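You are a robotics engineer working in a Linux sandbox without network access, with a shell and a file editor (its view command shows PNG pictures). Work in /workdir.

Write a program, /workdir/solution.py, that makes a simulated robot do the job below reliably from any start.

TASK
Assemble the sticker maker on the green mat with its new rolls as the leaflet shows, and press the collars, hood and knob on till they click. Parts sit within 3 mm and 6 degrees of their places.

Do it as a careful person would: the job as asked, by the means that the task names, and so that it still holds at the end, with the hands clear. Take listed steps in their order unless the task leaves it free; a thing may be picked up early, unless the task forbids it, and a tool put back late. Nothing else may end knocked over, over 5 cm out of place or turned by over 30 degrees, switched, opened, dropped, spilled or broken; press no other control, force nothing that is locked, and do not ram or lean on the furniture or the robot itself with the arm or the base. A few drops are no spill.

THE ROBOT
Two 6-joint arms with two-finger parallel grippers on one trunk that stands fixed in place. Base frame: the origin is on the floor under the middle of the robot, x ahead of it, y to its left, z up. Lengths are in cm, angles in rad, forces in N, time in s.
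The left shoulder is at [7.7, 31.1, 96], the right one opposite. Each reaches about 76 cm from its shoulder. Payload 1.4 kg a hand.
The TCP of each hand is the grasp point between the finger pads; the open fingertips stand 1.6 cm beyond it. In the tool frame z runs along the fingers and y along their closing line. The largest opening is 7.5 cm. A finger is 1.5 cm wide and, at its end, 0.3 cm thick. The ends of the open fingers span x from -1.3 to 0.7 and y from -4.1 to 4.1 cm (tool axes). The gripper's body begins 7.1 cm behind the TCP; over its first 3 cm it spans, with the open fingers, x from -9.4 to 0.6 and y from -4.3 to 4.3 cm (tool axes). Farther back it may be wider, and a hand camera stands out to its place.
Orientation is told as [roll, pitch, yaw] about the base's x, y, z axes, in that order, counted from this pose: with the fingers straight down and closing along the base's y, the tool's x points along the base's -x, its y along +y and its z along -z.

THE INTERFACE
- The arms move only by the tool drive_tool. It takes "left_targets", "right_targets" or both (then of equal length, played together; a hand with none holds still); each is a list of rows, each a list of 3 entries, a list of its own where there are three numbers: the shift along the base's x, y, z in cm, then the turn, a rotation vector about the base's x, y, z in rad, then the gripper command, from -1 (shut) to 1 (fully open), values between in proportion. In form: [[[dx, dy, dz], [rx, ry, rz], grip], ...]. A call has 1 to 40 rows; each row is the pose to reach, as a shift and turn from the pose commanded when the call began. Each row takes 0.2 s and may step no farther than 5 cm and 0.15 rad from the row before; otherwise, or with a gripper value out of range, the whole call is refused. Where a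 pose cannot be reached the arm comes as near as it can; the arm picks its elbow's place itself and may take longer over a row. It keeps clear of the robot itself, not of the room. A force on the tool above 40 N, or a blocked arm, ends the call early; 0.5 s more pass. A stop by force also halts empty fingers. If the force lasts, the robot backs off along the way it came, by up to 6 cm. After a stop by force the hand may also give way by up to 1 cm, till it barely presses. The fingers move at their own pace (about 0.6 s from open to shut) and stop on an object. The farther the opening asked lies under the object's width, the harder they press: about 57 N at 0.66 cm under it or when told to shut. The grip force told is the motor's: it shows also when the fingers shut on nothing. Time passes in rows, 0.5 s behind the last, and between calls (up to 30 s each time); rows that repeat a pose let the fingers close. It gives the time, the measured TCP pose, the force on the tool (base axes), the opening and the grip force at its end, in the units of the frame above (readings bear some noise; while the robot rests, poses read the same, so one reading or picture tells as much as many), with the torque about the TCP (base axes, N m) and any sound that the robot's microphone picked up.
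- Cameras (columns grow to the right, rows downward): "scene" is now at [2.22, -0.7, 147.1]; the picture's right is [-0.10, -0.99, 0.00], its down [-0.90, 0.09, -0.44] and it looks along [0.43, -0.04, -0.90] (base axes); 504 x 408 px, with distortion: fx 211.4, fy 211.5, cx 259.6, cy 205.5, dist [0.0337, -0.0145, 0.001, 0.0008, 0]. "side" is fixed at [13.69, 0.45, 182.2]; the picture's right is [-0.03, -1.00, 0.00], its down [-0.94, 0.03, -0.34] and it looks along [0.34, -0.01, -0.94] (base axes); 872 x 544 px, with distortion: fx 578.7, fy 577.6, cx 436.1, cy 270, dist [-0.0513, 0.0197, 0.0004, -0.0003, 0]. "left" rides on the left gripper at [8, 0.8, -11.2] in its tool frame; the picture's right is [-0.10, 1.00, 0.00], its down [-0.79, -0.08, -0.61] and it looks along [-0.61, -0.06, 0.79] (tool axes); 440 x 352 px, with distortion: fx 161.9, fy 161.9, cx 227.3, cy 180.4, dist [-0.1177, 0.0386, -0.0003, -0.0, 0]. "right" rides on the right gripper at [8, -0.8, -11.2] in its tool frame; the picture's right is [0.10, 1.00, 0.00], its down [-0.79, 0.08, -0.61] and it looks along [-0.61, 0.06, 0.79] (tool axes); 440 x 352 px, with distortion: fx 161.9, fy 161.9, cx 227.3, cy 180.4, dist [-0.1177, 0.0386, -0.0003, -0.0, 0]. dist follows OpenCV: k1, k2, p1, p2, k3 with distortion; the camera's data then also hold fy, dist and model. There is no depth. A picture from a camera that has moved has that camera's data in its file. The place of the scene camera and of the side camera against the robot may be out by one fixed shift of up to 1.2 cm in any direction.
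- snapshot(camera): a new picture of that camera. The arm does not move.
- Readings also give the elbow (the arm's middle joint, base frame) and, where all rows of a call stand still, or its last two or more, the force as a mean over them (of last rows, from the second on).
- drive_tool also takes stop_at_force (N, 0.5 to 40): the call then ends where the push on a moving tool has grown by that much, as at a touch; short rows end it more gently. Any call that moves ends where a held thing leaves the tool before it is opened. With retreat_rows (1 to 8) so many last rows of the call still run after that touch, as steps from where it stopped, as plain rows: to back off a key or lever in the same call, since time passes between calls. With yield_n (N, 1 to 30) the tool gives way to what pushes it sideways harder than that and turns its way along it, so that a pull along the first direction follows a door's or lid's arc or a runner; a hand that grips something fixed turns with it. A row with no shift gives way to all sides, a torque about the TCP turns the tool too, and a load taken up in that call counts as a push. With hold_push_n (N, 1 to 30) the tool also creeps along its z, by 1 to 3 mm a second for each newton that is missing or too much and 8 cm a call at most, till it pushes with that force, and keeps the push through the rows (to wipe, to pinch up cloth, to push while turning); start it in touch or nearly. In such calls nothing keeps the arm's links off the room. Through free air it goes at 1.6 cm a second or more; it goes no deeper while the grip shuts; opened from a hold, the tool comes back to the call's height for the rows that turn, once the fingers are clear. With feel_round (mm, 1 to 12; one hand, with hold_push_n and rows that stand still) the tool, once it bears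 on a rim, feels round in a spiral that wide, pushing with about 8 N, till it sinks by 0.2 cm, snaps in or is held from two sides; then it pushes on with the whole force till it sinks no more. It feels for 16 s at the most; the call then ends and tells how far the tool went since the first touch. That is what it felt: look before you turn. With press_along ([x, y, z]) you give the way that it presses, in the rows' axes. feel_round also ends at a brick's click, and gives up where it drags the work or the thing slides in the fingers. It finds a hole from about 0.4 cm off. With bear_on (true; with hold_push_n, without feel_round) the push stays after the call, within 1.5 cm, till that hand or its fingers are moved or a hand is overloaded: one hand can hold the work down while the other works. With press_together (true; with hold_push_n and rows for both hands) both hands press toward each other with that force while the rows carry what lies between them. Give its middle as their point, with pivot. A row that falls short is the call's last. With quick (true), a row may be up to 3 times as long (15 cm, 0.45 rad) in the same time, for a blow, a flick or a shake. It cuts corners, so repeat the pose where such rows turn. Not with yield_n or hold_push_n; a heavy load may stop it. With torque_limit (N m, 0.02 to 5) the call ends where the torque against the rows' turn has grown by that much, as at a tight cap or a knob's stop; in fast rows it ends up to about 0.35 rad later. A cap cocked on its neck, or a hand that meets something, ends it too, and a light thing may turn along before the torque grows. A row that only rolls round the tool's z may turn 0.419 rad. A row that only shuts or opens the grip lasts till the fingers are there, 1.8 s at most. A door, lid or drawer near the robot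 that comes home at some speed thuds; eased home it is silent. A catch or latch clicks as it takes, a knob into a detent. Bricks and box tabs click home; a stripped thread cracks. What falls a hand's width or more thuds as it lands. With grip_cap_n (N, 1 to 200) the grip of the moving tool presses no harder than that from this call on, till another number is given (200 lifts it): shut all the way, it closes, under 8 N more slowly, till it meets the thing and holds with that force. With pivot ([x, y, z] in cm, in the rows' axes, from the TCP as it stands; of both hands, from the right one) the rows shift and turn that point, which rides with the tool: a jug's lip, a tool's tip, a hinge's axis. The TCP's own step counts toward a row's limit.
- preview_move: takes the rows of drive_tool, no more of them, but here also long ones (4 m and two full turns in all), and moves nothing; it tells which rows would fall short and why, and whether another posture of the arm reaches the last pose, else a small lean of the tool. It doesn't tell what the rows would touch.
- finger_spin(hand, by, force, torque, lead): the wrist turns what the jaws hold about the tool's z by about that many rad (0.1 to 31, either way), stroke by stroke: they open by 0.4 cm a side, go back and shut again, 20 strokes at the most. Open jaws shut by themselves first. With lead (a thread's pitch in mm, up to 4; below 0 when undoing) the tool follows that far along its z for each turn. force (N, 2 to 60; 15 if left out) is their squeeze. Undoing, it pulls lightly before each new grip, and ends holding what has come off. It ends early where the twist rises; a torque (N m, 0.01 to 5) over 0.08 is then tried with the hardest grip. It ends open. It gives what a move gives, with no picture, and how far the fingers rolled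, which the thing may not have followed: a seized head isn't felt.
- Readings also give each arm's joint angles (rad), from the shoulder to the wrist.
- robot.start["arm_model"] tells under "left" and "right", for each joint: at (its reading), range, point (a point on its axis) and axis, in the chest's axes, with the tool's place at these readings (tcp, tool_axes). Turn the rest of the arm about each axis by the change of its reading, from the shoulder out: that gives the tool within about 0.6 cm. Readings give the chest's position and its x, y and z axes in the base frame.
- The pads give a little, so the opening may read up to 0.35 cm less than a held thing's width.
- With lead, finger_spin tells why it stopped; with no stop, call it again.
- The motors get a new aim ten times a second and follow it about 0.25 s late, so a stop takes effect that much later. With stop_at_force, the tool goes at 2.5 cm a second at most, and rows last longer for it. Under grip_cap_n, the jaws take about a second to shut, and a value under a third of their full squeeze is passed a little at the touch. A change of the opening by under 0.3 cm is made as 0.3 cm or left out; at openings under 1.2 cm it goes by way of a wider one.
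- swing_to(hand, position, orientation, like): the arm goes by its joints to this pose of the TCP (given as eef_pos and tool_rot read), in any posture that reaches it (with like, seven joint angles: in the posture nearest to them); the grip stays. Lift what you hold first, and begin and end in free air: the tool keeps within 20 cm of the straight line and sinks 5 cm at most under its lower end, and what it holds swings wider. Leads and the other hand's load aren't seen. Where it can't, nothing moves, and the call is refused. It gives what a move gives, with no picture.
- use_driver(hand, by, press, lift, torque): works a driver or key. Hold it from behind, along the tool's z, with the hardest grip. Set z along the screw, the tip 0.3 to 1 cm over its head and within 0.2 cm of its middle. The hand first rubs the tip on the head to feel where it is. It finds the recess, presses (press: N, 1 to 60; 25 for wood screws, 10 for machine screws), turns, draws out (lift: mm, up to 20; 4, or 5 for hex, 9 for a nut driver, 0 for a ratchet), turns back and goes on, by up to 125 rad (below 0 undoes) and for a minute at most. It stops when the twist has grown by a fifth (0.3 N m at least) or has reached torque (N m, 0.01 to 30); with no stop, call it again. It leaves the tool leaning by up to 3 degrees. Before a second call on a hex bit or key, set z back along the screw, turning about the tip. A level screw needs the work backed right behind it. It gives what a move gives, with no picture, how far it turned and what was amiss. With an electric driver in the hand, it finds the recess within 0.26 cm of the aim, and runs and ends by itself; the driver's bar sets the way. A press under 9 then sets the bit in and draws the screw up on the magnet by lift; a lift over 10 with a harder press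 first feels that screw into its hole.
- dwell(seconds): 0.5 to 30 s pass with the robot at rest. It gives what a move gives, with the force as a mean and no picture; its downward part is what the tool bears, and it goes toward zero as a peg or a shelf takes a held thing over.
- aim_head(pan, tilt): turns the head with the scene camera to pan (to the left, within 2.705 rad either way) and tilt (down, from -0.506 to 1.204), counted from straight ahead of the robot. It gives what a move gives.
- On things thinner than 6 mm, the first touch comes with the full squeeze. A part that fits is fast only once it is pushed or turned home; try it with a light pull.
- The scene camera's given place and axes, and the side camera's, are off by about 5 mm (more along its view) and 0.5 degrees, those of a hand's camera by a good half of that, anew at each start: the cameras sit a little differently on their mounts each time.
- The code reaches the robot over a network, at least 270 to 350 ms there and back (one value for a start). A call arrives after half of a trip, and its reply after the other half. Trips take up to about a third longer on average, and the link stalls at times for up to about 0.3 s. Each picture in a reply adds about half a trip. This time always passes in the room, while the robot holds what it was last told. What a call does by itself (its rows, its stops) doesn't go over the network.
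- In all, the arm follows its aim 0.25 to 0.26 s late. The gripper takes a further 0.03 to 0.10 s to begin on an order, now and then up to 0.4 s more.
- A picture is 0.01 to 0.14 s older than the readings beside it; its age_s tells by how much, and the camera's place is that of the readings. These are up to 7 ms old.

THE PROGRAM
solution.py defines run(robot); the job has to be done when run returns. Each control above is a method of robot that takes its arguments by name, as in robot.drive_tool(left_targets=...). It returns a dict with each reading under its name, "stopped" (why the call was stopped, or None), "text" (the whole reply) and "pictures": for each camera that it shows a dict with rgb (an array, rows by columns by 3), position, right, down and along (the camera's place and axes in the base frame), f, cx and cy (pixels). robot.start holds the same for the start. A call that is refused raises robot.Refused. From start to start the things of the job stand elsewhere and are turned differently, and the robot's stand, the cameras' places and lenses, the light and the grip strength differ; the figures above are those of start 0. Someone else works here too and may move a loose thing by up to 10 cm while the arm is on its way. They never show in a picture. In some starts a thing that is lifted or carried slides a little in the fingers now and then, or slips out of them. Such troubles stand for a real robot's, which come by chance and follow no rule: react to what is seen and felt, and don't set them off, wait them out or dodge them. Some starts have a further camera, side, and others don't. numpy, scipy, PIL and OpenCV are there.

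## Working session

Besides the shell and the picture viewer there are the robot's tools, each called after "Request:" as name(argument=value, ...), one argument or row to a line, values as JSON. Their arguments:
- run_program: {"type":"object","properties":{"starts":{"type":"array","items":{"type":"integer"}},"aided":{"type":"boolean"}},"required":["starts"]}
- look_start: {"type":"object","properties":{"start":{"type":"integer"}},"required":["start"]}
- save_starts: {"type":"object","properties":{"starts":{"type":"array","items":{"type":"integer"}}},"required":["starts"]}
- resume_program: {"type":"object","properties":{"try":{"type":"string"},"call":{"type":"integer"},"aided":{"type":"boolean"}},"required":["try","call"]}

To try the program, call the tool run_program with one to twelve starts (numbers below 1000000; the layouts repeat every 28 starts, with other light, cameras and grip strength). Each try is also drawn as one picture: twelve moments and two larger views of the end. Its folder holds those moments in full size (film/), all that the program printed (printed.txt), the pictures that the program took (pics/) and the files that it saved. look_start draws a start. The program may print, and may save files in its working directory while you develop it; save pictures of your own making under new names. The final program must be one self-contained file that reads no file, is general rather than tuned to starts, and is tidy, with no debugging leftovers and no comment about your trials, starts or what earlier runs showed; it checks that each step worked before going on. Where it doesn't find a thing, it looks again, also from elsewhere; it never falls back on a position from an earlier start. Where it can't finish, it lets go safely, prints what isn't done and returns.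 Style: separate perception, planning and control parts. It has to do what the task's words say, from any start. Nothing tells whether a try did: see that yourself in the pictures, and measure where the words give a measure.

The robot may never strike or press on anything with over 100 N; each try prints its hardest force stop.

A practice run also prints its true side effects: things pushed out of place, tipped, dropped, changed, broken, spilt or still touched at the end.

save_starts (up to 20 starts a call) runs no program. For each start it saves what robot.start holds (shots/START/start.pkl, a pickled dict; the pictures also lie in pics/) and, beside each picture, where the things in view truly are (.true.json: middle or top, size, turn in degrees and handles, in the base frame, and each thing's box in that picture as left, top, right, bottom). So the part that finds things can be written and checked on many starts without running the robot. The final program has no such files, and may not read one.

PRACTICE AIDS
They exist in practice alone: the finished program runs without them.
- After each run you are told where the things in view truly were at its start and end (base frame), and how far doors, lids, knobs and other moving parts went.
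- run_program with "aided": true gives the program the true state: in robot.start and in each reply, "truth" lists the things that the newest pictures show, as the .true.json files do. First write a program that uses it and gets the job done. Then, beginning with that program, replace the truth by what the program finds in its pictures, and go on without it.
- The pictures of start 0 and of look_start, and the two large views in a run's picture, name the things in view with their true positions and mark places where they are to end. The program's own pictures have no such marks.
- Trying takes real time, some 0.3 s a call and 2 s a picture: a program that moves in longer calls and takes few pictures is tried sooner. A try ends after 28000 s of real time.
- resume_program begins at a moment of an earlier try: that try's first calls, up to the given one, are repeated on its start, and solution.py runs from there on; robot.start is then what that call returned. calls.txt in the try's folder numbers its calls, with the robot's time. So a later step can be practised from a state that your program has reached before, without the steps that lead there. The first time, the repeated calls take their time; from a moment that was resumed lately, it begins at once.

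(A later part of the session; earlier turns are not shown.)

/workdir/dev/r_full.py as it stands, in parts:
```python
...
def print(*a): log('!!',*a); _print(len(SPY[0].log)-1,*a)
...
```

View /tmp/e65.png

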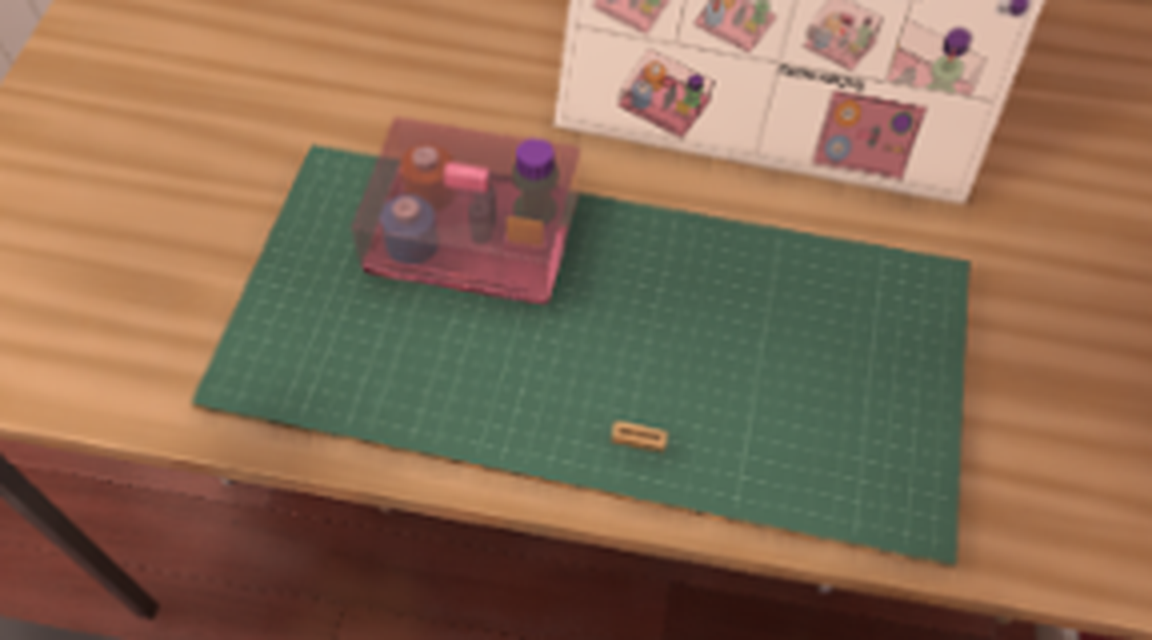

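```bash
mkdir -p /workdir/dev && cd /workdir/dev && cat > measure.py <<'EOF'
"""end poses: base x y yaw | adh | roller | back | roller | spool | guide x y yaw | collar | collar | hood x y yaw | knob"""
import numpy as np, sys, re
src=open('/workdir/solution.py').read()
g={}; exec(src,g)
seats={}
for s in g['STEPS']: seats.setdefault(s.kind,[]).append(s.seat[:2,3])
order=['adhesive roll','roller','backing roll','roller','spool','guide','collar','collar','hood','knob']
for line in open(sys.argv[1]):
    if not line.strip(): continue
    name,rest=line.split(':')
    cells=[list(map(float,c.split())) for c in rest.split('|')]
    bx,by,byaw=cells[0]; a=np.radians(byaw)
    R=np.array([[np.cos(a),-np.sin(a)],[np.sin(a),np.cos(a)]])
    worst=[];yaws=[]
    for k,c in zip(order,cells[1:]):
        p=R.T@(np.array(c[:2])-[bx,by])
        worst.append((min(np.linalg.norm(p-s) for s in seats[k]),k))
        if len(c)>2:
            per=180 if k=='guide' else 360
            yaws.append(abs((c[2]-byaw+per/2)%per-per/2))
    print(name,'worst offset %.1f mm (%s), worst turn %.0f deg'%(max(worst)[0]*10,max(worst)[1],max(yaws)))
EOF
cat > ends.txt <<'EOF'
63: 48.3 -1.6 -89|51.5 3.6|49.4 -2.7|44.9 3.4|47.3 -2.8|51.9 -7.0|46.9 -7.2 -89|44.9 3.4|51.5 3.5|48.3 -1.5 -89|51.9 -7.0
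64: 48.9 6.9 -122|54.4 9.4|49.2 5.3|48.8 12.9|47.5 6.4|49.0 0.4|44.7 3.0 -122|54.4 9.4|48.8 12.9|49.0 6.9 -121|49.0 0.4
65: 63.6 19.8 -91|67.0 24.8|62.5 18.7|60.4 25.0|64.6 18.6|66.9 14.3|61.8 14.3 -92|67.0 24.8|60.4 24.9|63.6 19.9 -91|66.9 14.3
66: 53.5 -8.2 100|51.1 -13.7|54.4 -6.8|57.6 -12.6|52.2 -7.2|49.2 -3.3|54.1 -2.5 -80|57.6 -12.6|51.1 -13.7|53.5 -8.2 100|49.2 -3.3
67: 43.7 4.6 -90|46.9 9.7|42.6 3.4|40.4 9.6|44.7 3.4|47.2 -0.9|42.2 -1.0 -90|40.4 9.6|47.0 9.7|43.7 4.6 -90|47.2 -0.9
68: 43.3 -2.0 -89|46.6 3.0|42.3 -3.2|40.0 3.0|44.4 -3.1|46.8 -7.4|41.8 -7.6 -89|46.6 3.1|40.0 3.0|43.3 -2.0 -90|46.8 -7.4
69: 53.6 -2.1 110|52.2 -8.0|54.1 -0.7|58.4 -5.7|52.2 -1.4|48.4 1.8|53.1 3.7 -70|58.4 -5.7|52.2 -8.0|53.5 -2.2 110|48.4 1.8
70: 47.2 -14.0 -88|50.4 -9.0|48.3 -15.2|43.8 -9.1|46.2 -15.3|50.7 -19.4|45.6 -19.7 -88|43.8 -9.1|50.4 -8.9|47.2 -14.0 -88|50.7 -19.4
71: 48.6 3.4 -91|52.0 8.4|49.6 2.2|45.4 8.5|47.5 2.2|51.8 -2.2|46.9 -2.2 -91|52.0 8.3|45.4 8.5|48.6 3.4 -91|51.8 -2.2
72: 48.4 -12.1 -90|51.7 -7.0|49.5 -13.2|45.1 -7.1|47.4 -13.2|51.8 -17.5|46.9 -17.7 -90|51.7 -7.0|45.1 -7.0|48.5 -12.0 -90|51.8 -17.5
73: 42.9 0.2 93|39.9 -5.0|43.9 1.4|46.5 -4.6|41.7 1.3|39.2 5.5|44.2 5.9 -87|46.5 -4.6|39.9 -5.0|42.9 0.2 94|39.2 5.5
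74: 53.3 2.8 -90|56.6 8.0|54.4 1.7|50.0 7.8|52.3 1.7|56.8 -2.6|51.7 -2.8 -90|56.6 7.9|50.0 7.9|53.3 2.9 -90|56.8 -2.6
75: 51.8 1.3 49|46.0 -0.3|51.7 2.9|50.9 -4.7|53.3 1.5|52.8 7.7|56.6 4.5 -132|46.0 -0.3|51.0 -4.6|51.7 1.3 49|52.8 7.7
76: 46.1 -1.4 60|40.6 -4.0|47.6 -0.8|46.4 -7.3|45.7 0.2|45.8 5.2|50.2 2.7 -120|46.4 -7.3|40.6 -4.1|46.0 -1.4 60|45.8 5.2
EOF
python measure.py ends.txt; grep -n "MAT_HALF =" ../solution.py; grep -n "print(\|raise Mishap\|raise Impasse" ../solution.py
```

```text
63 worst offset 1.2 mm (adhesive roll), worst turn 0 deg
64 worst offset 1.4 mm (spool), worst turn 1 deg
65 worst offset 1.2 mm (guide), worst turn 1 deg
66 worst offset 0.9 mm (guide), worst turn 0 deg
67 worst offset 1.3 mm (adhesive roll), worst turn 0 deg
68 worst offset 1.2 mm (adhesive roll), worst turn 1 deg
69 worst offset 1.6 mm (spool), worst turn 0 deg
70 worst offset 2.0 mm (guide), worst turn 0 deg
71 worst offset 1.1 mm (spool), worst turn 0 deg
72 worst offset 1.4 mm (hood), worst turn 0 deg
73 worst offset 1.0 mm (roller), worst turn 1 deg
74 worst offset 1.8 mm (adhesive roll), worst turn 0 deg
75 worst offset 1.1 mm (backing roll), worst turn 1 deg
76 worst offset 1.7 mm (spool), worst turn 0 deg
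189:MAT_HALF = np.array([16., 33.])
1125:            print('The %s is no longer where it was.' % part.kind)
1692:            raise Mishap('a move was refused (%s)' % refusal)
1920:            raise Mishap('the %s hand does not get where it should' % self.arm.name)
1965:            raise Mishap('the %s slipped out of the fingers' % part.kind)
1972:            print('The %s has slid in the fingers.' % self.load.part.kind)
2027:            raise Mishap('the %s has been moved' % part.kind)
2033:            raise Mishap('the %s is not to be seen from here' % part.kind)
2036:            raise Mishap('the %s is not where it was' % part.kind)
2047:            raise Mishap('there is no room to take the %s as it lies' % part.kind)
2050:            raise Mishap('the hand does not get to the %s' % part.kind)
2061:            raise Mishap('the %s has shifted' % part.kind)
2072:            raise Mishap('the hand does not get to the %s' % part.kind)
2078:            raise Mishap('the fingers did not shut on the %s' % part.kind)
2164:                raise Mishap('the hand does not get to the place of the %s' % step.kind)
2171:        raise Mishap('the %s does not go onto its place' % step.kind)
2218:            raise Mishap('the base has shifted')
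2223:                raise Mishap('the %s does not go home' % step.kind)
2237:            raise Mishap('the guide leans in its slot')
2249:            raise Mishap('the %s does not sit in its place' % part.kind)
2288:                print('Note: %s.' % mishap)
2308:            raise Impasse('the green mat is not to be seen')
2333:                    raise Impasse('the %s is not to be found' % kind)
2375:        raise Impasse('there is no way to take the %s to its place' % part.kind)
2402:                raise Mishap('the base has been moved')
2414:                print('Note: %s.' % mishap)
2416:        raise Impasse('too much went amiss')
2441:            print('Cannot go on: %s.' % impasse)
2443:    print('Not fitted: %s.' % ', '.join(undone) if undone else 'The sticker maker is assembled.')
```

Request:
run_program(
  starts=[77,78,79,80,81,82,83,84,85,86,87,88],
)

```text
start 77: the program ran to its end; ended at 681 s after 351 calls; force stops 0; side effects: none; picture: runs/056_start77/film.png
truly, at the start (base frame, cm): sticker maker base middle [55.3, 4.6, 77.8], turned -40.0 degrees; adhesive roll middle [64.4, 33.1, 76.8], turned -55.0 degrees; pinch roller middle [38.8, 33.8, 76.8], turned 79.0 degrees; backing paper roll middle [58.0, 19.5, 76.8], turned -90.0 degrees; pinch roller middle [36.3, 24.3, 76.8], turned -168.0 degrees; take-up spool middle [46.2, 32.0, 78.2], turned -7.0 degrees; exit guide middle [39.5, -3.0, 76.9], turned -90.0 degrees; retaining collar middle [53.2, 27.9, 75.4], turned 96.0 degrees; retaining collar middle [39.5, 28.8, 75.4], turned -117.0 degrees; clear hood middle [56.0, -19.2, 78.5], turned -90.0 degrees; winding knob middle [39.7, 15.8, 75.8], turned -159.0 degrees; green project board middle [50.0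, 3.0, 74.9], turned -90.0 degrees
truly, at the end (base frame, cm): sticker maker base middle [51.9, 9.9, 77.8], turned -41.0 degrees; adhesive roll middle [50.4, 15.7, 77.8], turned -82.0 degrees; pinch roller middle [53.5, 10.0, 77.8], turned 75.0 degrees; backing paper roll middle [46.0, 10.7, 77.8], turned -66.0 degrees; pinch roller middle [52.2, 8.3, 77.8], turned 75.0 degrees; take-up spool middle [58.3, 8.9, 79.2], turned -29.0 degrees; exit guide middle [55.2, 5.1, 77.9], turned -40.0 degrees; retaining collar middle [50.3, 15.7, 80.3], turned 79.0 degrees; retaining collar middle [46.0, 10.7, 80.3], turned -141.0 degrees; clear hood middle [51.9, 10.0, 79.6], turned -41.0 degrees; winding knob middle [58.3, 8.9, 82.3], turned -124.0 degrees
The base is no longer where it was.
Note: the base has been moved.
The sticker maker is assembled.

start 78: the program ran to its end; ended at 676 s after 362 calls; force stops 0; side effects: none; picture: runs/056_start78/film.png
truly, at the start (base frame, cm): sticker maker base middle [53.7, -12.7, 77.8], turned -91.0 degrees; adhesive roll middle [66.2, 11.5, 76.8], turned -21.0 degrees; pinch roller middle [40.0, -13.2, 76.8], turned 157.0 degrees; backing paper roll middle [62.0, 1.7, 76.8], turned 12.0 degrees; pinch roller middle [38.7, -1.5, 76.8], turned 1.0 degrees; take-up spool middle [46.6, 17.9, 78.2], turned -16.0 degrees; exit guide middle [39.6, -18.3, 76.9], turned -91.0 degrees; retaining collar middle [61.5, 18.4, 75.4], turned -28.0 degrees; retaining collar middle [35.1, 3.7, 75.4], turned -151.0 degrees; clear hood middle [55.7, -34.9, 78.5], turned -91.0 degrees; winding knob middle [40.8, -40.4, 75.8], turned 19.0 degrees; green project board middle [50.2, -12.6, 74.9], turned -91.0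 degrees
truly, at the end (base frame, cm): sticker maker base middle [53.6, -12.7, 77.8], turned -91.0 degrees; adhesive roll middle [57.1, -7.8, 77.8], turned -47.0 degrees; pinch roller middle [52.6, -13.8, 77.8], turned 111.0 degrees; backing paper roll middle [50.4, -7.6, 77.8], turned 2.0 degrees; pinch roller middle [54.7, -13.9, 77.8], turned -24.0 degrees; take-up spool middle [56.9, -18.3, 79.2], turned -70.0 degrees; exit guide middle [51.9, -18.3, 77.9], turned -91.0 degrees; retaining collar middle [50.5, -7.6, 80.3], turned -78.0 degrees; retaining collar middle [57.0, -7.7, 80.3], turned -140.0 degrees; clear hood middle [53.6, -12.7, 79.6], turned -91.0 degrees; winding knob middle [56.9, -18.3, 82.3], turned 40.0 degrees
The sticker maker is assembled.

start 79: the program ran to its end; ended at 752 s after 411 calls; force stops 0; side effects: none; picture: runs/056_start79/film.png
truly, at the start (base frame, cm): sticker maker base middle [53.2, -1.9, 77.8], turned -92.0 degrees; adhesive roll middle [44.2, 21.3, 76.8], turned -9.0 degrees; pinch roller middle [52.6, 12.3, 76.8], turned -127.0 degrees; backing paper roll middle [58.6, 20.4, 76.8], turned 118.0 degrees; pinch roller middle [63.5, 5.7, 76.8], turned 116.0 degrees; take-up spool middle [45.6, 31.1, 78.2], turned 90.0 degrees; exit guide middle [39.0, -7.3, 76.9], turned -92.0 degrees; retaining collar middle [42.1, 9.2, 75.4], turned 138.0 degrees; retaining collar middle [34.0, 23.0, 75.0], turned -86.0 degrees; clear hood middle [51.8, -28.1, 78.5], turned -107.0 degrees; winding knob middle [41.8, -13.5, 75.8], turned 50.0 degrees; green project board middle [49.7, -1.7, 74.9], turned -92.0 degrees
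truly, at the end (base frame, cm): sticker maker base middle [53.0, -1.9, 77.8], turned -93.0 degrees; adhesive roll middle [56.6, 3.0, 77.8], turned -30.0 degrees; pinch roller middle [54.1, -3.1, 77.8], turned -140.0 degrees; backing paper roll middle [50.0, 3.3, 77.8], turned 97.0 degrees; pinch roller middle [51.9, -3.0, 77.8], turned 133.0 degrees; take-up spool middle [56.2, -7.5, 79.2], turned 2.0 degrees; exit guide middle [51.2, -7.4, 77.9], turned -92.0 degrees; retaining collar middle [56.6, 3.0, 80.3], turned 157.0 degrees; retaining collar middle [50.0, 3.3, 80.3], turned -108.0 degrees; clear hood middle [53.0, -1.8, 79.6], turned -93.0 degrees; winding knob middle [56.2, -7.5, 82.3], turned 83.0 degrees
The collar has slid in the fingers.
The sticker maker is assembled.

start 80: the program ran to its end; ended at 742 s after 393 calls; force stops 0; side effects: none; picture: runs/056_start80/film.png
truly, at the start (base frame, cm): sticker maker base middle [48.5, 7.0, 77.8], turned -88.0 degrees; adhesive roll middle [55.7, 26.4, 76.8], turned 20.0 degrees; pinch roller middle [39.5, 18.3, 76.8], turned -160.0 degrees; backing paper roll middle [46.2, 41.4, 76.5], turned 94.0 degrees; pinch roller middle [37.7, 36.1, 76.8], turned -111.0 degrees; take-up spool middle [30.6, 34.7, 78.2], turned -138.0 degrees; exit guide middle [34.7, 0.6, 76.9], turned -88.0 degrees; retaining collar middle [39.7, -10.0, 75.4], turned -131.0 degrees; retaining collar middle [55.4, 33.2, 75.4], turned -43.0 degrees; clear hood middle [51.8, -15.0, 78.5], turned -88.0 degrees; winding knob middle [33.5, -6.9, 75.8], turned 53.0 degrees; green project board middle [45.0, 7.0, 74.9], turned -88.0 degrees
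truly, at the end (base frame, cm): sticker maker base middle [48.4, 7.2, 77.8], turned -87.0 degrees; adhesive roll middle [51.5, 12.3, 77.8], turned 5.0 degrees; pinch roller middle [49.5, 6.1, 77.8], turned -161.0 degrees; backing paper roll middle [44.9, 12.1, 77.8], turned 45.0 degrees; pinch roller middle [47.4, 5.9, 77.8], turned -120.0 degrees; take-up spool middle [52.0, 1.9, 79.2], turned -67.0 degrees; exit guide middle [47.0, 1.6, 77.9], turned -87.0 degrees; retaining collar middle [44.9, 12.0, 80.3], turned -117.0 degrees; retaining collar middle [51.5, 12.3, 80.3], turned -71.0 degrees; clear hood middle [48.4, 7.2, 79.6], turned -88.0 degrees; winding knob middle [52.0, 1.9, 82.3], turned 77.0 degrees
The backing roll is no longer where it was.
Note: the hood is not where it was.
The knob has slid in the fingers.
The sticker maker is assembled.

start 81: the program ran to its end; ended at 828 s after 447 calls; force stops 0; side effects: none; picture: runs/056_start81/film.png
truly, at the start (base frame, cm): sticker maker base middle [65.8, -3.4, 77.8], turned 83.0 degrees; adhesive roll middle [62.8, 27.6, 76.8], turned -5.0 degrees; pinch roller middle [36.4, 21.2, 75.0], turned 94.0 degrees; backing paper roll middle [59.8, 11.7, 76.8], turned -26.0 degrees; pinch roller middle [53.9, 26.3, 76.8], turned -25.0 degrees; take-up spool middle [44.9, 25.3, 78.2], turned -84.0 degrees; exit guide middle [44.5, -8.7, 76.9], turned -91.0 degrees; retaining collar middle [42.1, 14.3, 75.4], turned -140.0 degrees; retaining collar middle [46.2, -12.8, 75.4], turned -179.0 degrees; clear hood middle [51.3, -26.6, 78.5], turned -99.0 degrees; winding knob middle [39.4, -4.1, 75.8], turned 90.0 degrees; green project board middle [55.1, -2.9, 74.9], turned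 -91.0 degrees
truly, at the end (base frame, cm): sticker maker base middle [55.0, -2.6, 77.8], turned 98.0 degrees; adhesive roll middle [52.4, -8.0, 77.8], turned -46.0 degrees; pinch roller middle [53.7, -1.6, 77.8], turned -73.0 degrees; backing paper roll middle [58.9, -7.1, 77.8], turned -29.0 degrees; pinch roller middle [55.8, -1.3, 77.8], turned -16.0 degrees; take-up spool middle [50.9, 2.4, 79.2], turned -113.0 degrees; exit guide middle [55.8, 3.2, 77.9], turned -83.0 degrees; retaining collar middle [58.9, -7.1, 80.3], turned -126.0 degrees; retaining collar middle [52.4, -8.0, 80.3], turned 134.0 degrees; clear hood middle [55.0, -2.6, 79.6], turned 98.0 degrees; winding knob middle [50.9, 2.4, 82.3], turned 107.0 degrees
The sticker maker is assembled.

start 82: the program ran to its end; ended at 930 s after 507 calls; force stops 0; side effects: none; picture: runs/056_start82/film.png
truly, at the start (base frame, cm): sticker maker base middle [48.4, -3.5, 77.8], turned -88.0 degrees; adhesive roll middle [46.3, 26.5, 76.8], turned -137.0 degrees; pinch roller middle [32.9, 1.2, 76.8], turned 94.0 degrees; backing paper roll middle [61.0, 15.5, 76.6], turned -174.0 degrees; pinch roller middle [62.2, 21.0, 75.0], turned 87.0 degrees; take-up spool middle [29.4, -5.4, 78.2], turned 17.0 degrees; exit guide middle [34.6, -10.0, 76.9], turned -88.0 degrees; retaining collar middle [54.5, 12.1, 75.4], turned 164.0 degrees; retaining collar middle [46.7, 19.0, 75.4], turned -107.0 degrees; clear hood middle [53.4, -26.7, 78.5], turned -7.0 degrees; winding knob middle [60.7, -11.7, 75.8], turned -131.0 degrees; green project board middle [44.9, -3.6, 74.9], turned -88.0 degrees
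truly, at the end (base frame, cm): sticker maker base middle [47.8, -3.6, 77.8], turned -87.0 degrees; adhesive roll middle [50.9, 1.6, 77.8], turned -171.0 degrees; pinch roller middle [49.0, -4.7, 77.8], turned 74.0 degrees; backing paper roll middle [44.3, 1.2, 77.8], turned 156.0 degrees; pinch roller middle [46.9, -4.8, 77.8], turned 44.0 degrees; take-up spool middle [51.5, -8.9, 79.2], turned -27.0 degrees; exit guide middle [46.6, -9.2, 77.9], turned -87.0 degrees; retaining collar middle [44.3, 1.3, 80.3], turned 145.0 degrees; retaining collar middle [50.9, 1.6, 80.3], turned -128.0 degrees; clear hood middle [47.9, -3.5, 79.6], turned -87.0 degrees; winding knob middle [51.5, -8.9, 82.3], turned -90.0 degrees
Note: the right hand was stopped (stopped in row 24 (right hand): the held thing left the tool; the commanded pose is now the measured one).
Note: the roller slipped out of the fingers.
The adhesive roll has slid in the fingers.
The sticker maker is assembled.

start 83: the program ran to its end; ended at 943 s after 501 calls; force stops 0; side effects: none; picture: runs/056_start83/film.png
truly, at the start (base frame, cm): sticker maker base middle [52.1, 3.8, 77.6], turned -1.0 degrees; adhesive roll middle [57.0, 20.7, 76.6], turned -25.0 degrees; pinch roller middle [30.1, 30.5, 76.8], turned -76.0 degrees; backing paper roll middle [38.2, 25.5, 76.8], turned -6.0 degrees; pinch roller middle [43.9, 21.3, 76.8], turned -15.0 degrees; take-up spool middle [47.5, 14.6, 78.2], turned 166.0 degrees; exit guide middle [29.5, -3.0, 76.9], turned -90.0 degrees; retaining collar middle [55.5, 33.3, 75.4], turned 78.0 degrees; retaining collar middle [25.6, 25.4, 75.4], turned 44.0 degrees; clear hood middle [45.8, -23.1, 78.5], turned 94.0 degrees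; winding knob middle [23.1, -14.0, 75.5], turned -65.0 degrees; green project board middle [40.0, 3.0, 74.9], turned -90.0 degrees
truly, at the end (base frame, cm): sticker maker base middle [46.2, 0.9, 77.8], turned 0.0 degrees; adhesive roll middle [41.2, 4.2, 77.8], turned -58.0 degrees; pinch roller middle [47.3, -0.1, 77.8], turned -151.0 degrees; backing paper roll middle [41.1, -2.4, 77.8], turned -51.0 degrees; pinch roller middle [47.3, 2.0, 77.8], turned -70.0 degrees; take-up spool middle [51.6, 4.3, 79.2], turned 160.0 degrees; exit guide middle [51.8, -0.7, 77.9], turned 180.0 degrees; retaining collar middle [41.1, 4.2, 80.3], turned 39.0 degrees; retaining collar middle [41.1, -2.4, 80.3], turned -86.0 degrees; clear hood middle [46.1, 0.9, 79.6], turned 0.0 degrees; winding knob middle [51.6, 4.3, 82.3], turned 10.0 degrees
The base has slid in the fingers.
The backing roll has slid in the fingers.
The sticker maker is assembled.

start 84: the program ran to its end; ended at 1006 s after 534 calls; force stops 0; side effects: none; picture: runs/056_start84/film.png
truly, at the start (base frame, cm): sticker maker base middle [62.2, -4.1, 77.8], turned -16.0 degrees; adhesive roll middle [55.5, 19.4, 76.8], turned -180.0 degrees; pinch roller middle [39.9, -4.6, 76.8], turned -124.0 degrees; backing paper roll middle [47.7, 11.1, 76.8], turned -178.0 degrees; pinch roller middle [68.1, 18.9, 76.8], turned 40.0 degrees; take-up spool middle [47.0, 27.4, 78.2], turned -85.0 degrees; exit guide middle [44.5, -8.0, 76.9], turned -90.0 degrees; retaining collar middle [38.3, 25.3, 75.0], turned -49.0 degrees; retaining collar middle [39.5, 14.7, 75.4], turned 162.0 degrees; clear hood middle [61.0, -24.2, 78.5], turned -90.0 degrees; winding knob middle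 [41.4, -18.8, 75.8], turned -122.0 degrees; green project board middle [55.0, -2.0, 74.9], turned -90.0 degrees
truly, at the end (base frame, cm): sticker maker base middle [57.2, -2.0, 77.8], turned -2.0 degrees; adhesive roll middle [52.2, 1.4, 77.8], turned 162.0 degrees; pinch roller middle [58.4, -1.0, 77.8], turned -101.0 degrees; backing paper roll middle [52.1, -5.2, 77.8], turned -176.0 degrees; pinch roller middle [58.3, -3.1, 77.8], turned 67.0 degrees; take-up spool middle [62.8, 1.2, 79.2], turned -139.0 degrees; exit guide middle [62.6, -3.9, 77.9], turned 178.0 degrees; retaining collar middle [52.2, 1.5, 80.3], turned -117.0 degrees; retaining collar middle [52.0, -5.1, 80.3], turned 78.0 degrees; clear hood middle [57.1, -2.0, 79.6], turned -2.0 degrees; winding knob middle [62.8, 1.2, 82.3], turned -121.0 degrees
Note: the right hand was stopped (stopped in row 4 (right hand): the held thing left the tool; the commanded pose is now the measured one).
Note: the collar slipped out of the fingers.
The sticker maker is assembled.

start 85: the program ran to its end; ended at 769 s after 413 calls; force stops 0; side effects: none; picture: runs/056_start85/film.png
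truly, at the start (base frame, cm): sticker maker base middle [43.5, 3.0, 77.8], turned -90.0 degrees; adhesive roll middle [54.7, 25.2, 76.8], turned -142.0 degrees; pinch roller middle [34.5, 28.0, 76.8], turned 17.0 degrees; backing paper roll middle [56.9, 12.7, 76.6], turned -159.0 degrees; pinch roller middle [41.9, 16.0, 76.8], turned 73.0 degrees; take-up spool middle [47.9, 16.8, 78.2], turned -71.0 degrees; exit guide middle [29.5, -3.0, 76.9], turned -90.0 degrees; retaining collar middle [32.5, -7.3, 75.4], turned -96.0 degrees; retaining collar middle [50.1, 35.7, 75.4], turned 45.0 degrees; clear hood middle [47.1, -16.9, 78.5], turned 17.0 degrees; winding knob middle [23.4, 8.9, 75.6], turned 70.0 degrees; green project board middle [40.0, 3.0, 74.9], turned -90.0 degrees
truly, at the end (base frame, cm): sticker maker base middle [43.4, 3.0, 77.8], turned -90.0 degrees; adhesive roll middle [46.8, 8.1, 77.8], turned -176.0 degrees; pinch roller middle [42.5, 1.8, 77.8], turned 21.0 degrees; backing paper roll middle [40.1, 8.0, 77.8], turned -146.0 degrees; pinch roller middle [44.5, 1.8, 77.8], turned 37.0 degrees; take-up spool middle [46.9, -2.5, 79.2], turned -92.0 degrees; exit guide middle [41.9, -2.6, 77.9], turned -90.0 degrees; retaining collar middle [40.2, 8.0, 80.3], turned -74.0 degrees; retaining collar middle [46.8, 8.0, 80.3], turned 4.0 degrees; clear hood middle [43.5, 3.0, 79.6], turned -90.0 degrees; winding knob middle [46.9, -2.5, 82.3], turned -44.0 degrees
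Note: the left hand was stopped (stopped in row 6 (left hand): the held thing left the tool; the commanded pose is now the measured one).
Note: the backing roll slipped out of the fingers.
The roller is no longer where it was.
Note: the roller has been moved.
The sticker maker is assembled.

start 86: the program ran to its end; ended at 640 s after 364 calls; force stops 0; side effects: none; picture: runs/056_start86/film.png
truly, at the start (base frame, cm): sticker maker base middle [42.7, -4.9, 77.8], turned -90.0 degrees; adhesive roll middle [56.4, 10.7, 76.6], turned -103.0 degrees; pinch roller middle [45.6, 13.7, 76.8], turned 63.0 degrees; backing paper roll middle [27.9, 23.1, 76.8], turned -180.0 degrees; pinch roller middle [38.3, 18.7, 76.8], turned -102.0 degrees; take-up spool middle [54.2, -6.3, 78.2], turned -102.0 degrees; exit guide middle [28.7, -10.8, 76.9], turned -90.0 degrees; retaining collar middle [36.5, 23.0, 75.4], turned 88.0 degrees; retaining collar middle [52.7, -0.1, 75.4], turned 84.0 degrees; clear hood middle [43.6, -28.7, 78.5], turned 0.0 degrees; winding knob middle [29.7, -28.6, 75.8], turned 161.0 degrees; green project board middle [39.3, -4.9, 74.9], turned -90.0 degrees; sticker maker leaflet middle [72.0, -10.7, 87.3], turned -88.0 degrees
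truly, at the end (base frame, cm): sticker maker base middle [42.7, -4.9, 77.8], turned -90.0 degrees; adhesive roll middle [46.1, 0.0, 77.8], turned -142.0 degrees; pinch roller middle [43.8, -6.2, 77.8], turned 58.0 degrees; backing paper roll middle [39.5, 0.1, 77.8], turned -165.0 degrees; pinch roller middle [41.7, -6.1, 77.8], turned -85.0 degrees; take-up spool middle [46.1, -10.4, 79.2], turned -132.0 degrees; exit guide middle [41.1, -10.5, 77.9], turned -90.0 degrees; retaining collar middle [46.1, 0.1, 80.3], turned 65.0 degrees; retaining collar middle [39.5, 0.1, 80.3], turned 93.0 degrees; clear hood middle [42.8, -4.9, 79.6], turned -90.0 degrees; winding knob middle [46.1, -10.4, 82.3], turned -176.0 degrees
The sticker maker is assembled.

start 87: the program ran to its end; ended at 959 s after 518 calls; force stops 0; side effects: none; picture: runs/056_start87/film.png
truly, at the start (base frame, cm): sticker maker base middle [54.3, 5.6, 77.8], turned 166.0 degrees; adhesive roll middle [32.2, 20.5, 76.8], turned 107.0 degrees; pinch roller middle [31.7, -2.3, 76.8], turned -68.0 degrees; backing paper roll middle [50.2, 31.5, 76.8], turned 135.0 degrees; pinch roller middle [60.8, 28.9, 76.8], turned 42.0 degrees; take-up spool middle [34.3, -22.3, 78.2], turned -95.0 degrees; exit guide middle [34.5, -3.0, 76.9], turned -90.0 degrees; retaining collar middle [29.8, -9.6, 75.4], turned 5.0 degrees; retaining collar middle [61.5, 21.0, 75.1], turned 24.0 degrees; clear hood middle [51.0, -19.2, 78.5], turned -90.0 degrees; winding knob middle [40.4, -11.7, 75.8], turned -155.0 degrees; green project board middle [45.0, 3.0, 74.9], turned -90.0 degrees
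truly, at the end (base frame, cm): sticker maker base middle [49.0, 9.1, 77.8], turned 166.0 degrees; adhesive roll middle [53.1, 4.7, 77.8], turned 107.0 degrees; pinch roller middle [47.6, 8.4, 77.8], turned -126.0 degrees; backing paper roll middle [54.7, 11.0, 77.8], turned 69.0 degrees; pinch roller middle [48.1, 10.4, 77.8], turned -58.0 degrees; take-up spool middle [42.8, 7.1, 79.2], turned -67.0 degrees; exit guide middle [44.0, 12.1, 77.9], turned 166.0 degrees; retaining collar middle [53.1, 4.7, 80.3], turned 27.0 degrees; retaining collar middle [54.7, 11.1, 80.3], turned 0.0 degrees; clear hood middle [49.0, 9.1, 79.6], turned 166.0 degrees; winding knob middle [42.8, 7.1, 82.3], turned -137.0 degrees
Note: the hand does not get to the collar.
The sticker maker is assembled.

start 88: the program ran to its end; ended at 1081 s after 549 calls; force stops 0; side effects: none; picture: runs/056_start88/film.png
truly, at the start (base frame, cm): sticker maker base middle [53.5, -7.0, 77.8], turned -90.0 degrees; adhesive roll middle [67.3, 22.6, 76.5], turned 106.0 degrees; pinch roller middle [30.9, -2.7, 75.0], turned 90.0 degrees; backing paper roll middle [65.5, 15.0, 76.8], turned 177.0 degrees; pinch roller middle [46.4, 24.5, 76.8], turned -47.0 degrees; take-up spool middle [71.0, -7.9, 76.1], turned -88.0 degrees; exit guide middle [39.5, -13.0, 76.9], turned -90.0 degrees; retaining collar middle [34.3, 22.0, 75.4], turned 85.0 degrees; retaining collar middle [39.7, 20.8, 75.4], turned -105.0 degrees; clear hood middle [59.8, -31.4, 78.5], turned -78.0 degrees; winding knob middle [35.4, -30.8, 75.8], turned 160.0 degrees; green project board middle [50.0, -7.0, 74.9], turned -90.0 degrees
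truly, at the end (base frame, cm): sticker maker base middle [53.4, -7.0, 77.8], turned -90.0 degrees; adhesive roll middle [56.7, -2.0, 77.8], turned 86.0 degrees; pinch roller middle [54.5, -8.2, 77.8], turned -29.0 degrees; backing paper roll middle [50.2, -2.0, 77.8], turned 97.0 degrees; pinch roller middle [52.5, -8.2, 77.8], turned -58.0 degrees; take-up spool middle [56.9, -12.5, 79.2], turned -77.0 degrees; exit guide middle [51.9, -12.6, 77.9], turned -90.0 degrees; retaining collar middle [56.8, -2.0, 80.3], turned 86.0 degrees; retaining collar middle [50.2, -2.0, 80.3], turned -131.0 degrees; clear hood middle [53.5, -7.0, 79.6], turned -90.0 degrees; winding knob middle [56.9, -12.5, 82.3], turned 155.0 degrees
Note: the left hand was stopped (stopped in row 5 (left hand): the held thing left the tool; the commanded pose is now the measured one).
Note: the backing roll slipped out of the fingers.
The sticker maker is assembled.
```

```bash
cd /workdir/dev && cat > ends2.txt <<'EOF'
77: 51.9 9.9 -41|50.4 15.7|53.5 10.0|46.0 10.7|52.2 8.3|58.3 8.9|55.2 5.1 -40|50.3 15.7|46.0 10.7|51.9 10.0 -41|58.3 8.9
78: 53.6 -12.7 -91|57.1 -7.8|52.6 -13.8|50.4 -7.6|54.7 -13.9|56.9 -18.3|51.9 -18.3 -91|50.5 -7.6|57.0 -7.7|53.6 -12.7 -91|56.9 -18.3
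79: 53.0 -1.9 -93|56.6 3.0|54.1 -3.1|50.0 3.3|51.9 -3.0|56.2 -7.5|51.2 -7.4 -92|56.6 3.0|50.0 3.3|53.0 -1.8 -93|56.2 -7.5
80: 48.4 7.2 -87|51.5 12.3|49.5 6.1|44.9 12.1|47.4 5.9|52.0 1.9|47.0 1.6 -87|44.9 12.0|51.5 12.3|48.4 7.2 -88|52.0 1.9
81: 55.0 -2.6 98|52.4 -8.0|53.7 -1.6|58.9 -7.1|55.8 -1.3|50.9 2.4|55.8 3.2 -83|58.9 -7.1|52.4 -8.0|55.0 -2.6 98|50.9 2.4
82: 47.8 -3.6 -87|50.9 1.6|49.0 -4.7|44.3 1.2|46.9 -4.8|51.5 -8.9|46.6 -9.2 -87|44.3 1.3|50.9 1.6|47.9 -3.5 -87|51.5 -8.9
83: 46.2 0.9 0|41.2 4.2|47.3 -0.1|41.1 -2.4|47.3 2.0|51.6 4.3|51.8 -0.7 180|41.1 4.2|41.1 -2.4|46.1 0.9 0|51.6 4.3
84: 57.2 -2.0 -2|52.2 1.4|58.4 -1.0|52.1 -5.2|58.3 -3.1|62.8 1.2|62.6 -3.9 178|52.2 1.5|52.0 -5.1|57.1 -2.0 -2|62.8 1.2
85: 43.4 3.0 -90|46.8 8.1|42.5 1.8|40.1 8.0|44.5 1.8|46.9 -2.5|41.9 -2.6 -90|40.2 8.0|46.8 8.0|43.5 3.0 -90|46.9 -2.5
86: 42.7 -4.9 -90|46.1 0.0|43.8 -6.2|39.5 0.1|41.7 -6.1|46.1 -10.4|41.1 -10.5 -90|46.1 0.1|39.5 0.1|42.8 -4.9 -90|46.1 -10.4
87: 49.0 9.1 166|53.1 4.7|47.6 8.4|54.7 11.0|48.1 10.4|42.8 7.1|44.0 12.1 166|53.1 4.7|54.7 11.1|49.0 9.1 166|42.8 7.1
88: 53.4 -7.0 -90|56.7 -2.0|54.5 -8.2|50.2 -2.0|52.5 -8.2|56.9 -12.5|51.9 -12.6 -90|56.8 -2.0|50.2 -2.0|53.5 -7.0 -90|56.9 -12.5
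EOF
python measure.py ends2.txt; cd ..; echo ---; grep -n -i "truth\|open(\|pickle\|\.save\|imwrite\|debug\|TODO\|\bstart [0-9]\|trial\|earlier run\|sleep\|random" solution.py; echo ---; sed -n 1,40p solution.py; echo ---; grep -n "^# \|  # " solution.py; for r in 82 84 85 88; do echo $r $(grep -c -i snap runs/056_start$r/calls.txt); done; head -c 1200 runs/056_start82/calls.txt
```

```text
77 worst offset 1.5 mm (guide), worst turn 1 deg
78 worst offset 1.3 mm (adhesive roll), worst turn 0 deg
79 worst offset 1.3 mm (roller), worst turn 1 deg
80 worst offset 1.2 mm (guide), worst turn 1 deg
81 worst offset 1.0 mm (roller), worst turn 1 deg
82 worst offset 1.4 mm (hood), worst turn 0 deg
83 worst offset 1.1 mm (roller), worst turn 0 deg
84 worst offset 1.8 mm (guide), worst turn 0 deg
85 worst offset 1.5 mm (roller), worst turn 0 deg
86 worst offset 1.6 mm (adhesive roll), worst turn 0 deg
87 worst offset 1.0 mm (guide), worst turn 0 deg
88 worst offset 1.5 mm (roller), worst turn 0 deg
---
---
"""Assembles the sticker maker on the green mat, in the order of its leaflet.

Lengths are in cm and angles in rad. The world frame is the mat's: its origin is the middle of
the mat's top, x points away from the robot, y to the robot's left and z up. The mat's printed
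grid tells where a hand's camera truly is, which the readings of the soft arms do not.
"""
from collections import namedtuple
from copy import copy
from functools import lru_cache, partial
from itertools import product

import cv2
import numpy as np
from scipy.spatial.transform import Rotation


# =============================================================================================
# Geometry
# =============================================================================================

UP = np.array([0., 0., 1.])
FINGERS_DOWN = np.diag([-1., 1., -1.])


def rotation(vector):
    return Rotation.from_rotvec(np.array(vector, float)).as_matrix()


def rotvec(matrix):
    return Rotation.from_matrix(matrix).as_rotvec()


def about(axis, angle):
    """Rotation matrix (or a stack of them) about the x, y or z axis, given as 0, 1 or 2."""
    angle = np.asarray(angle, float)
    i, j = (axis + 1) % 3, (axis + 2) % 3
    out = np.zeros(angle.shape + (3, 3))
    out[..., axis, axis] = 1
    out[..., i, i] = out[..., j, j] = np.cos(angle)
    out[..., j, i] = np.sin(angle)
---
17:# =============================================================================================
18:# Geometry
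19:# =============================================================================================
112:# ---- The arm's links, in the robot's base frame ----
120:TRUNK_FRONT, TRUNK_TOP = 15.9, 85.5  # the edge of the plate that carries the arms
185:# =============================================================================================
186:# Perception: cameras
187:# =============================================================================================
192:MAT_TINT = np.array([.74, 1., .82])  # its red, green and blue in neutral light
197:# A finger's outline as its own camera sees it (tool frame, y outward from the pad).
203:# Cross sections of a finger: z, least x, greatest x, thickness.
254:        self.taken = self.tinted = self.blocked.copy()  # where parts are; where the clear hood alone is
347:# ---- The mat and its grid ----
506:# =============================================================================================
507:# Perception: the shapes of the parts, and fitting them to edges in the pictures
508:# =============================================================================================
510:# Upright solids in a part's own frame, whose origin is the middle of its underside.
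511:# A cylinder or box of no height is only a line on a face, such as the rim of a hole.
710:# =============================================================================================
711:# Perception: finding the parts
712:# =============================================================================================
714:# Colours as hue range (degrees) and least saturation, once the mat has given the white balance.
728:# Heights over the ground at which a part's colour is looked for, and the blob's radius there.
1023:# ---- What is known of the table ----
1028:ANYWHERE = [([Box(2., 0, 22., 50., -1., 8.3)], np.eye(4))]  # the room in which a lost part may be
1157:# =============================================================================================
1158:# Planning: how to hold a part, and by which stations it gets to its seat
1159:# =============================================================================================
1161:# The seat is in the base's frame. At entry above it the part meets its pin, and above clear it
1162:# is free of its neighbours too.
1175:# A place to grip. The point lies by depth beyond the TCP, the fingertips stay above the floor,
1176:# and the yaws (degrees) turn the closing line away from the part's y axis.
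1517:# ---- Free moves and viewpoints ----
1562:# =============================================================================================
1563:# Control: one arm
1564:# =============================================================================================
1567:CORRECTION = .7  # the arm tends to overshoot in small moves
1568:SHAKE = np.array([.016, 0, -.016, .026, .026, .026])  # rad, enough to overcome the joints' friction
1569:JOINT_STIFFNESS = 100 * np.array([80., 80., 80., 10., 10., 10.])  # N cm per rad
1664:        self.shunned = []  # poses at which something has gone amiss
1834:# =============================================================================================
1835:# Control: looking, picking, setting down and fitting
1836:# =============================================================================================
1838:# Viewpoints of the left hand as target x, y and yaw; the right hand's are mirrored.
1844:# Where a part is aimed in turn until it goes on: off along the pads, off across them, and turned.
1855:        self.tries = self.misses = 0  # at fitting it, and at pressing it onto its pin
1856:        self.clicks = np.inf  # those heard before the last try
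1904:    # ---- Moving about ----
1942:    # ---- Looking ----
2041:    # ---- Handling ----
2291:# =============================================================================================
2292:# Control: the job
2293:# =============================================================================================
82 170
84 184
85 143
88 189
1 3.7 s drive_tool
2 8.2 s drive_tool
3 8.5 s snapshot
4 13.2 s drive_tool
5 13.5 s snapshot
6 16.6 s drive_tool
7 17.1 s snapshot
8 21.8 s drive_tool
9 22.2 s snapshot
10 29.5 s drive_tool
11 29.8 s snapshot
12 33.6 s drive_tool
13 33.9 s snapshot
14 37.0 s drive_tool
15 37.3 s snapshot
16 41.7 s drive_tool
17 42.1 s snapshot
18 48.1 s drive_tool
19 51.6 s drive_tool
20 51.9 s snapshot
21 54.9 s drive_tool
22 55.2 s snapshot
23 59.8 s drive_tool
24 60.1 s snapshot
25 67.4 s drive_tool
26 67.7 s snapshot
27 71.6 s drive_tool
28 71.9 s snapshot
29 75.0 s drive_tool
30 75.3 s snapshot
31 79.8 s drive_tool
32 80.1 s snapshot
33 103.1 s drive_tool
34 108.8 s drive_tool
35 109.1 s snapshot
36 113.8 s drive_tool
37 114.1 s snapshot
38 118.9 s drive_tool
39 119.2 s snapshot
40 128.5 s drive_tool
41 128.8 s snapshot
42 130.8 s drive_tool
43 131.1 s snapshot
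44 133.0 s drive_tool
45 134.4 s drive_tool
46 136.1 s drive_tool
47 136.4 s snapshot
48 138.0 s drive_tool
49 138.3 s snapshot
50 140.3 s drive_tool
51 140.6 s snapshot
52 147.9 s drive_tool
53 148.2 s snapshot
54 150.5 s drive_tool
55 150.8 s snapshot
56 152.6 s drive_tool
57 154.0 s drive_tool
58 155.9 s drive_tool
59 157.1 s drive_t
```

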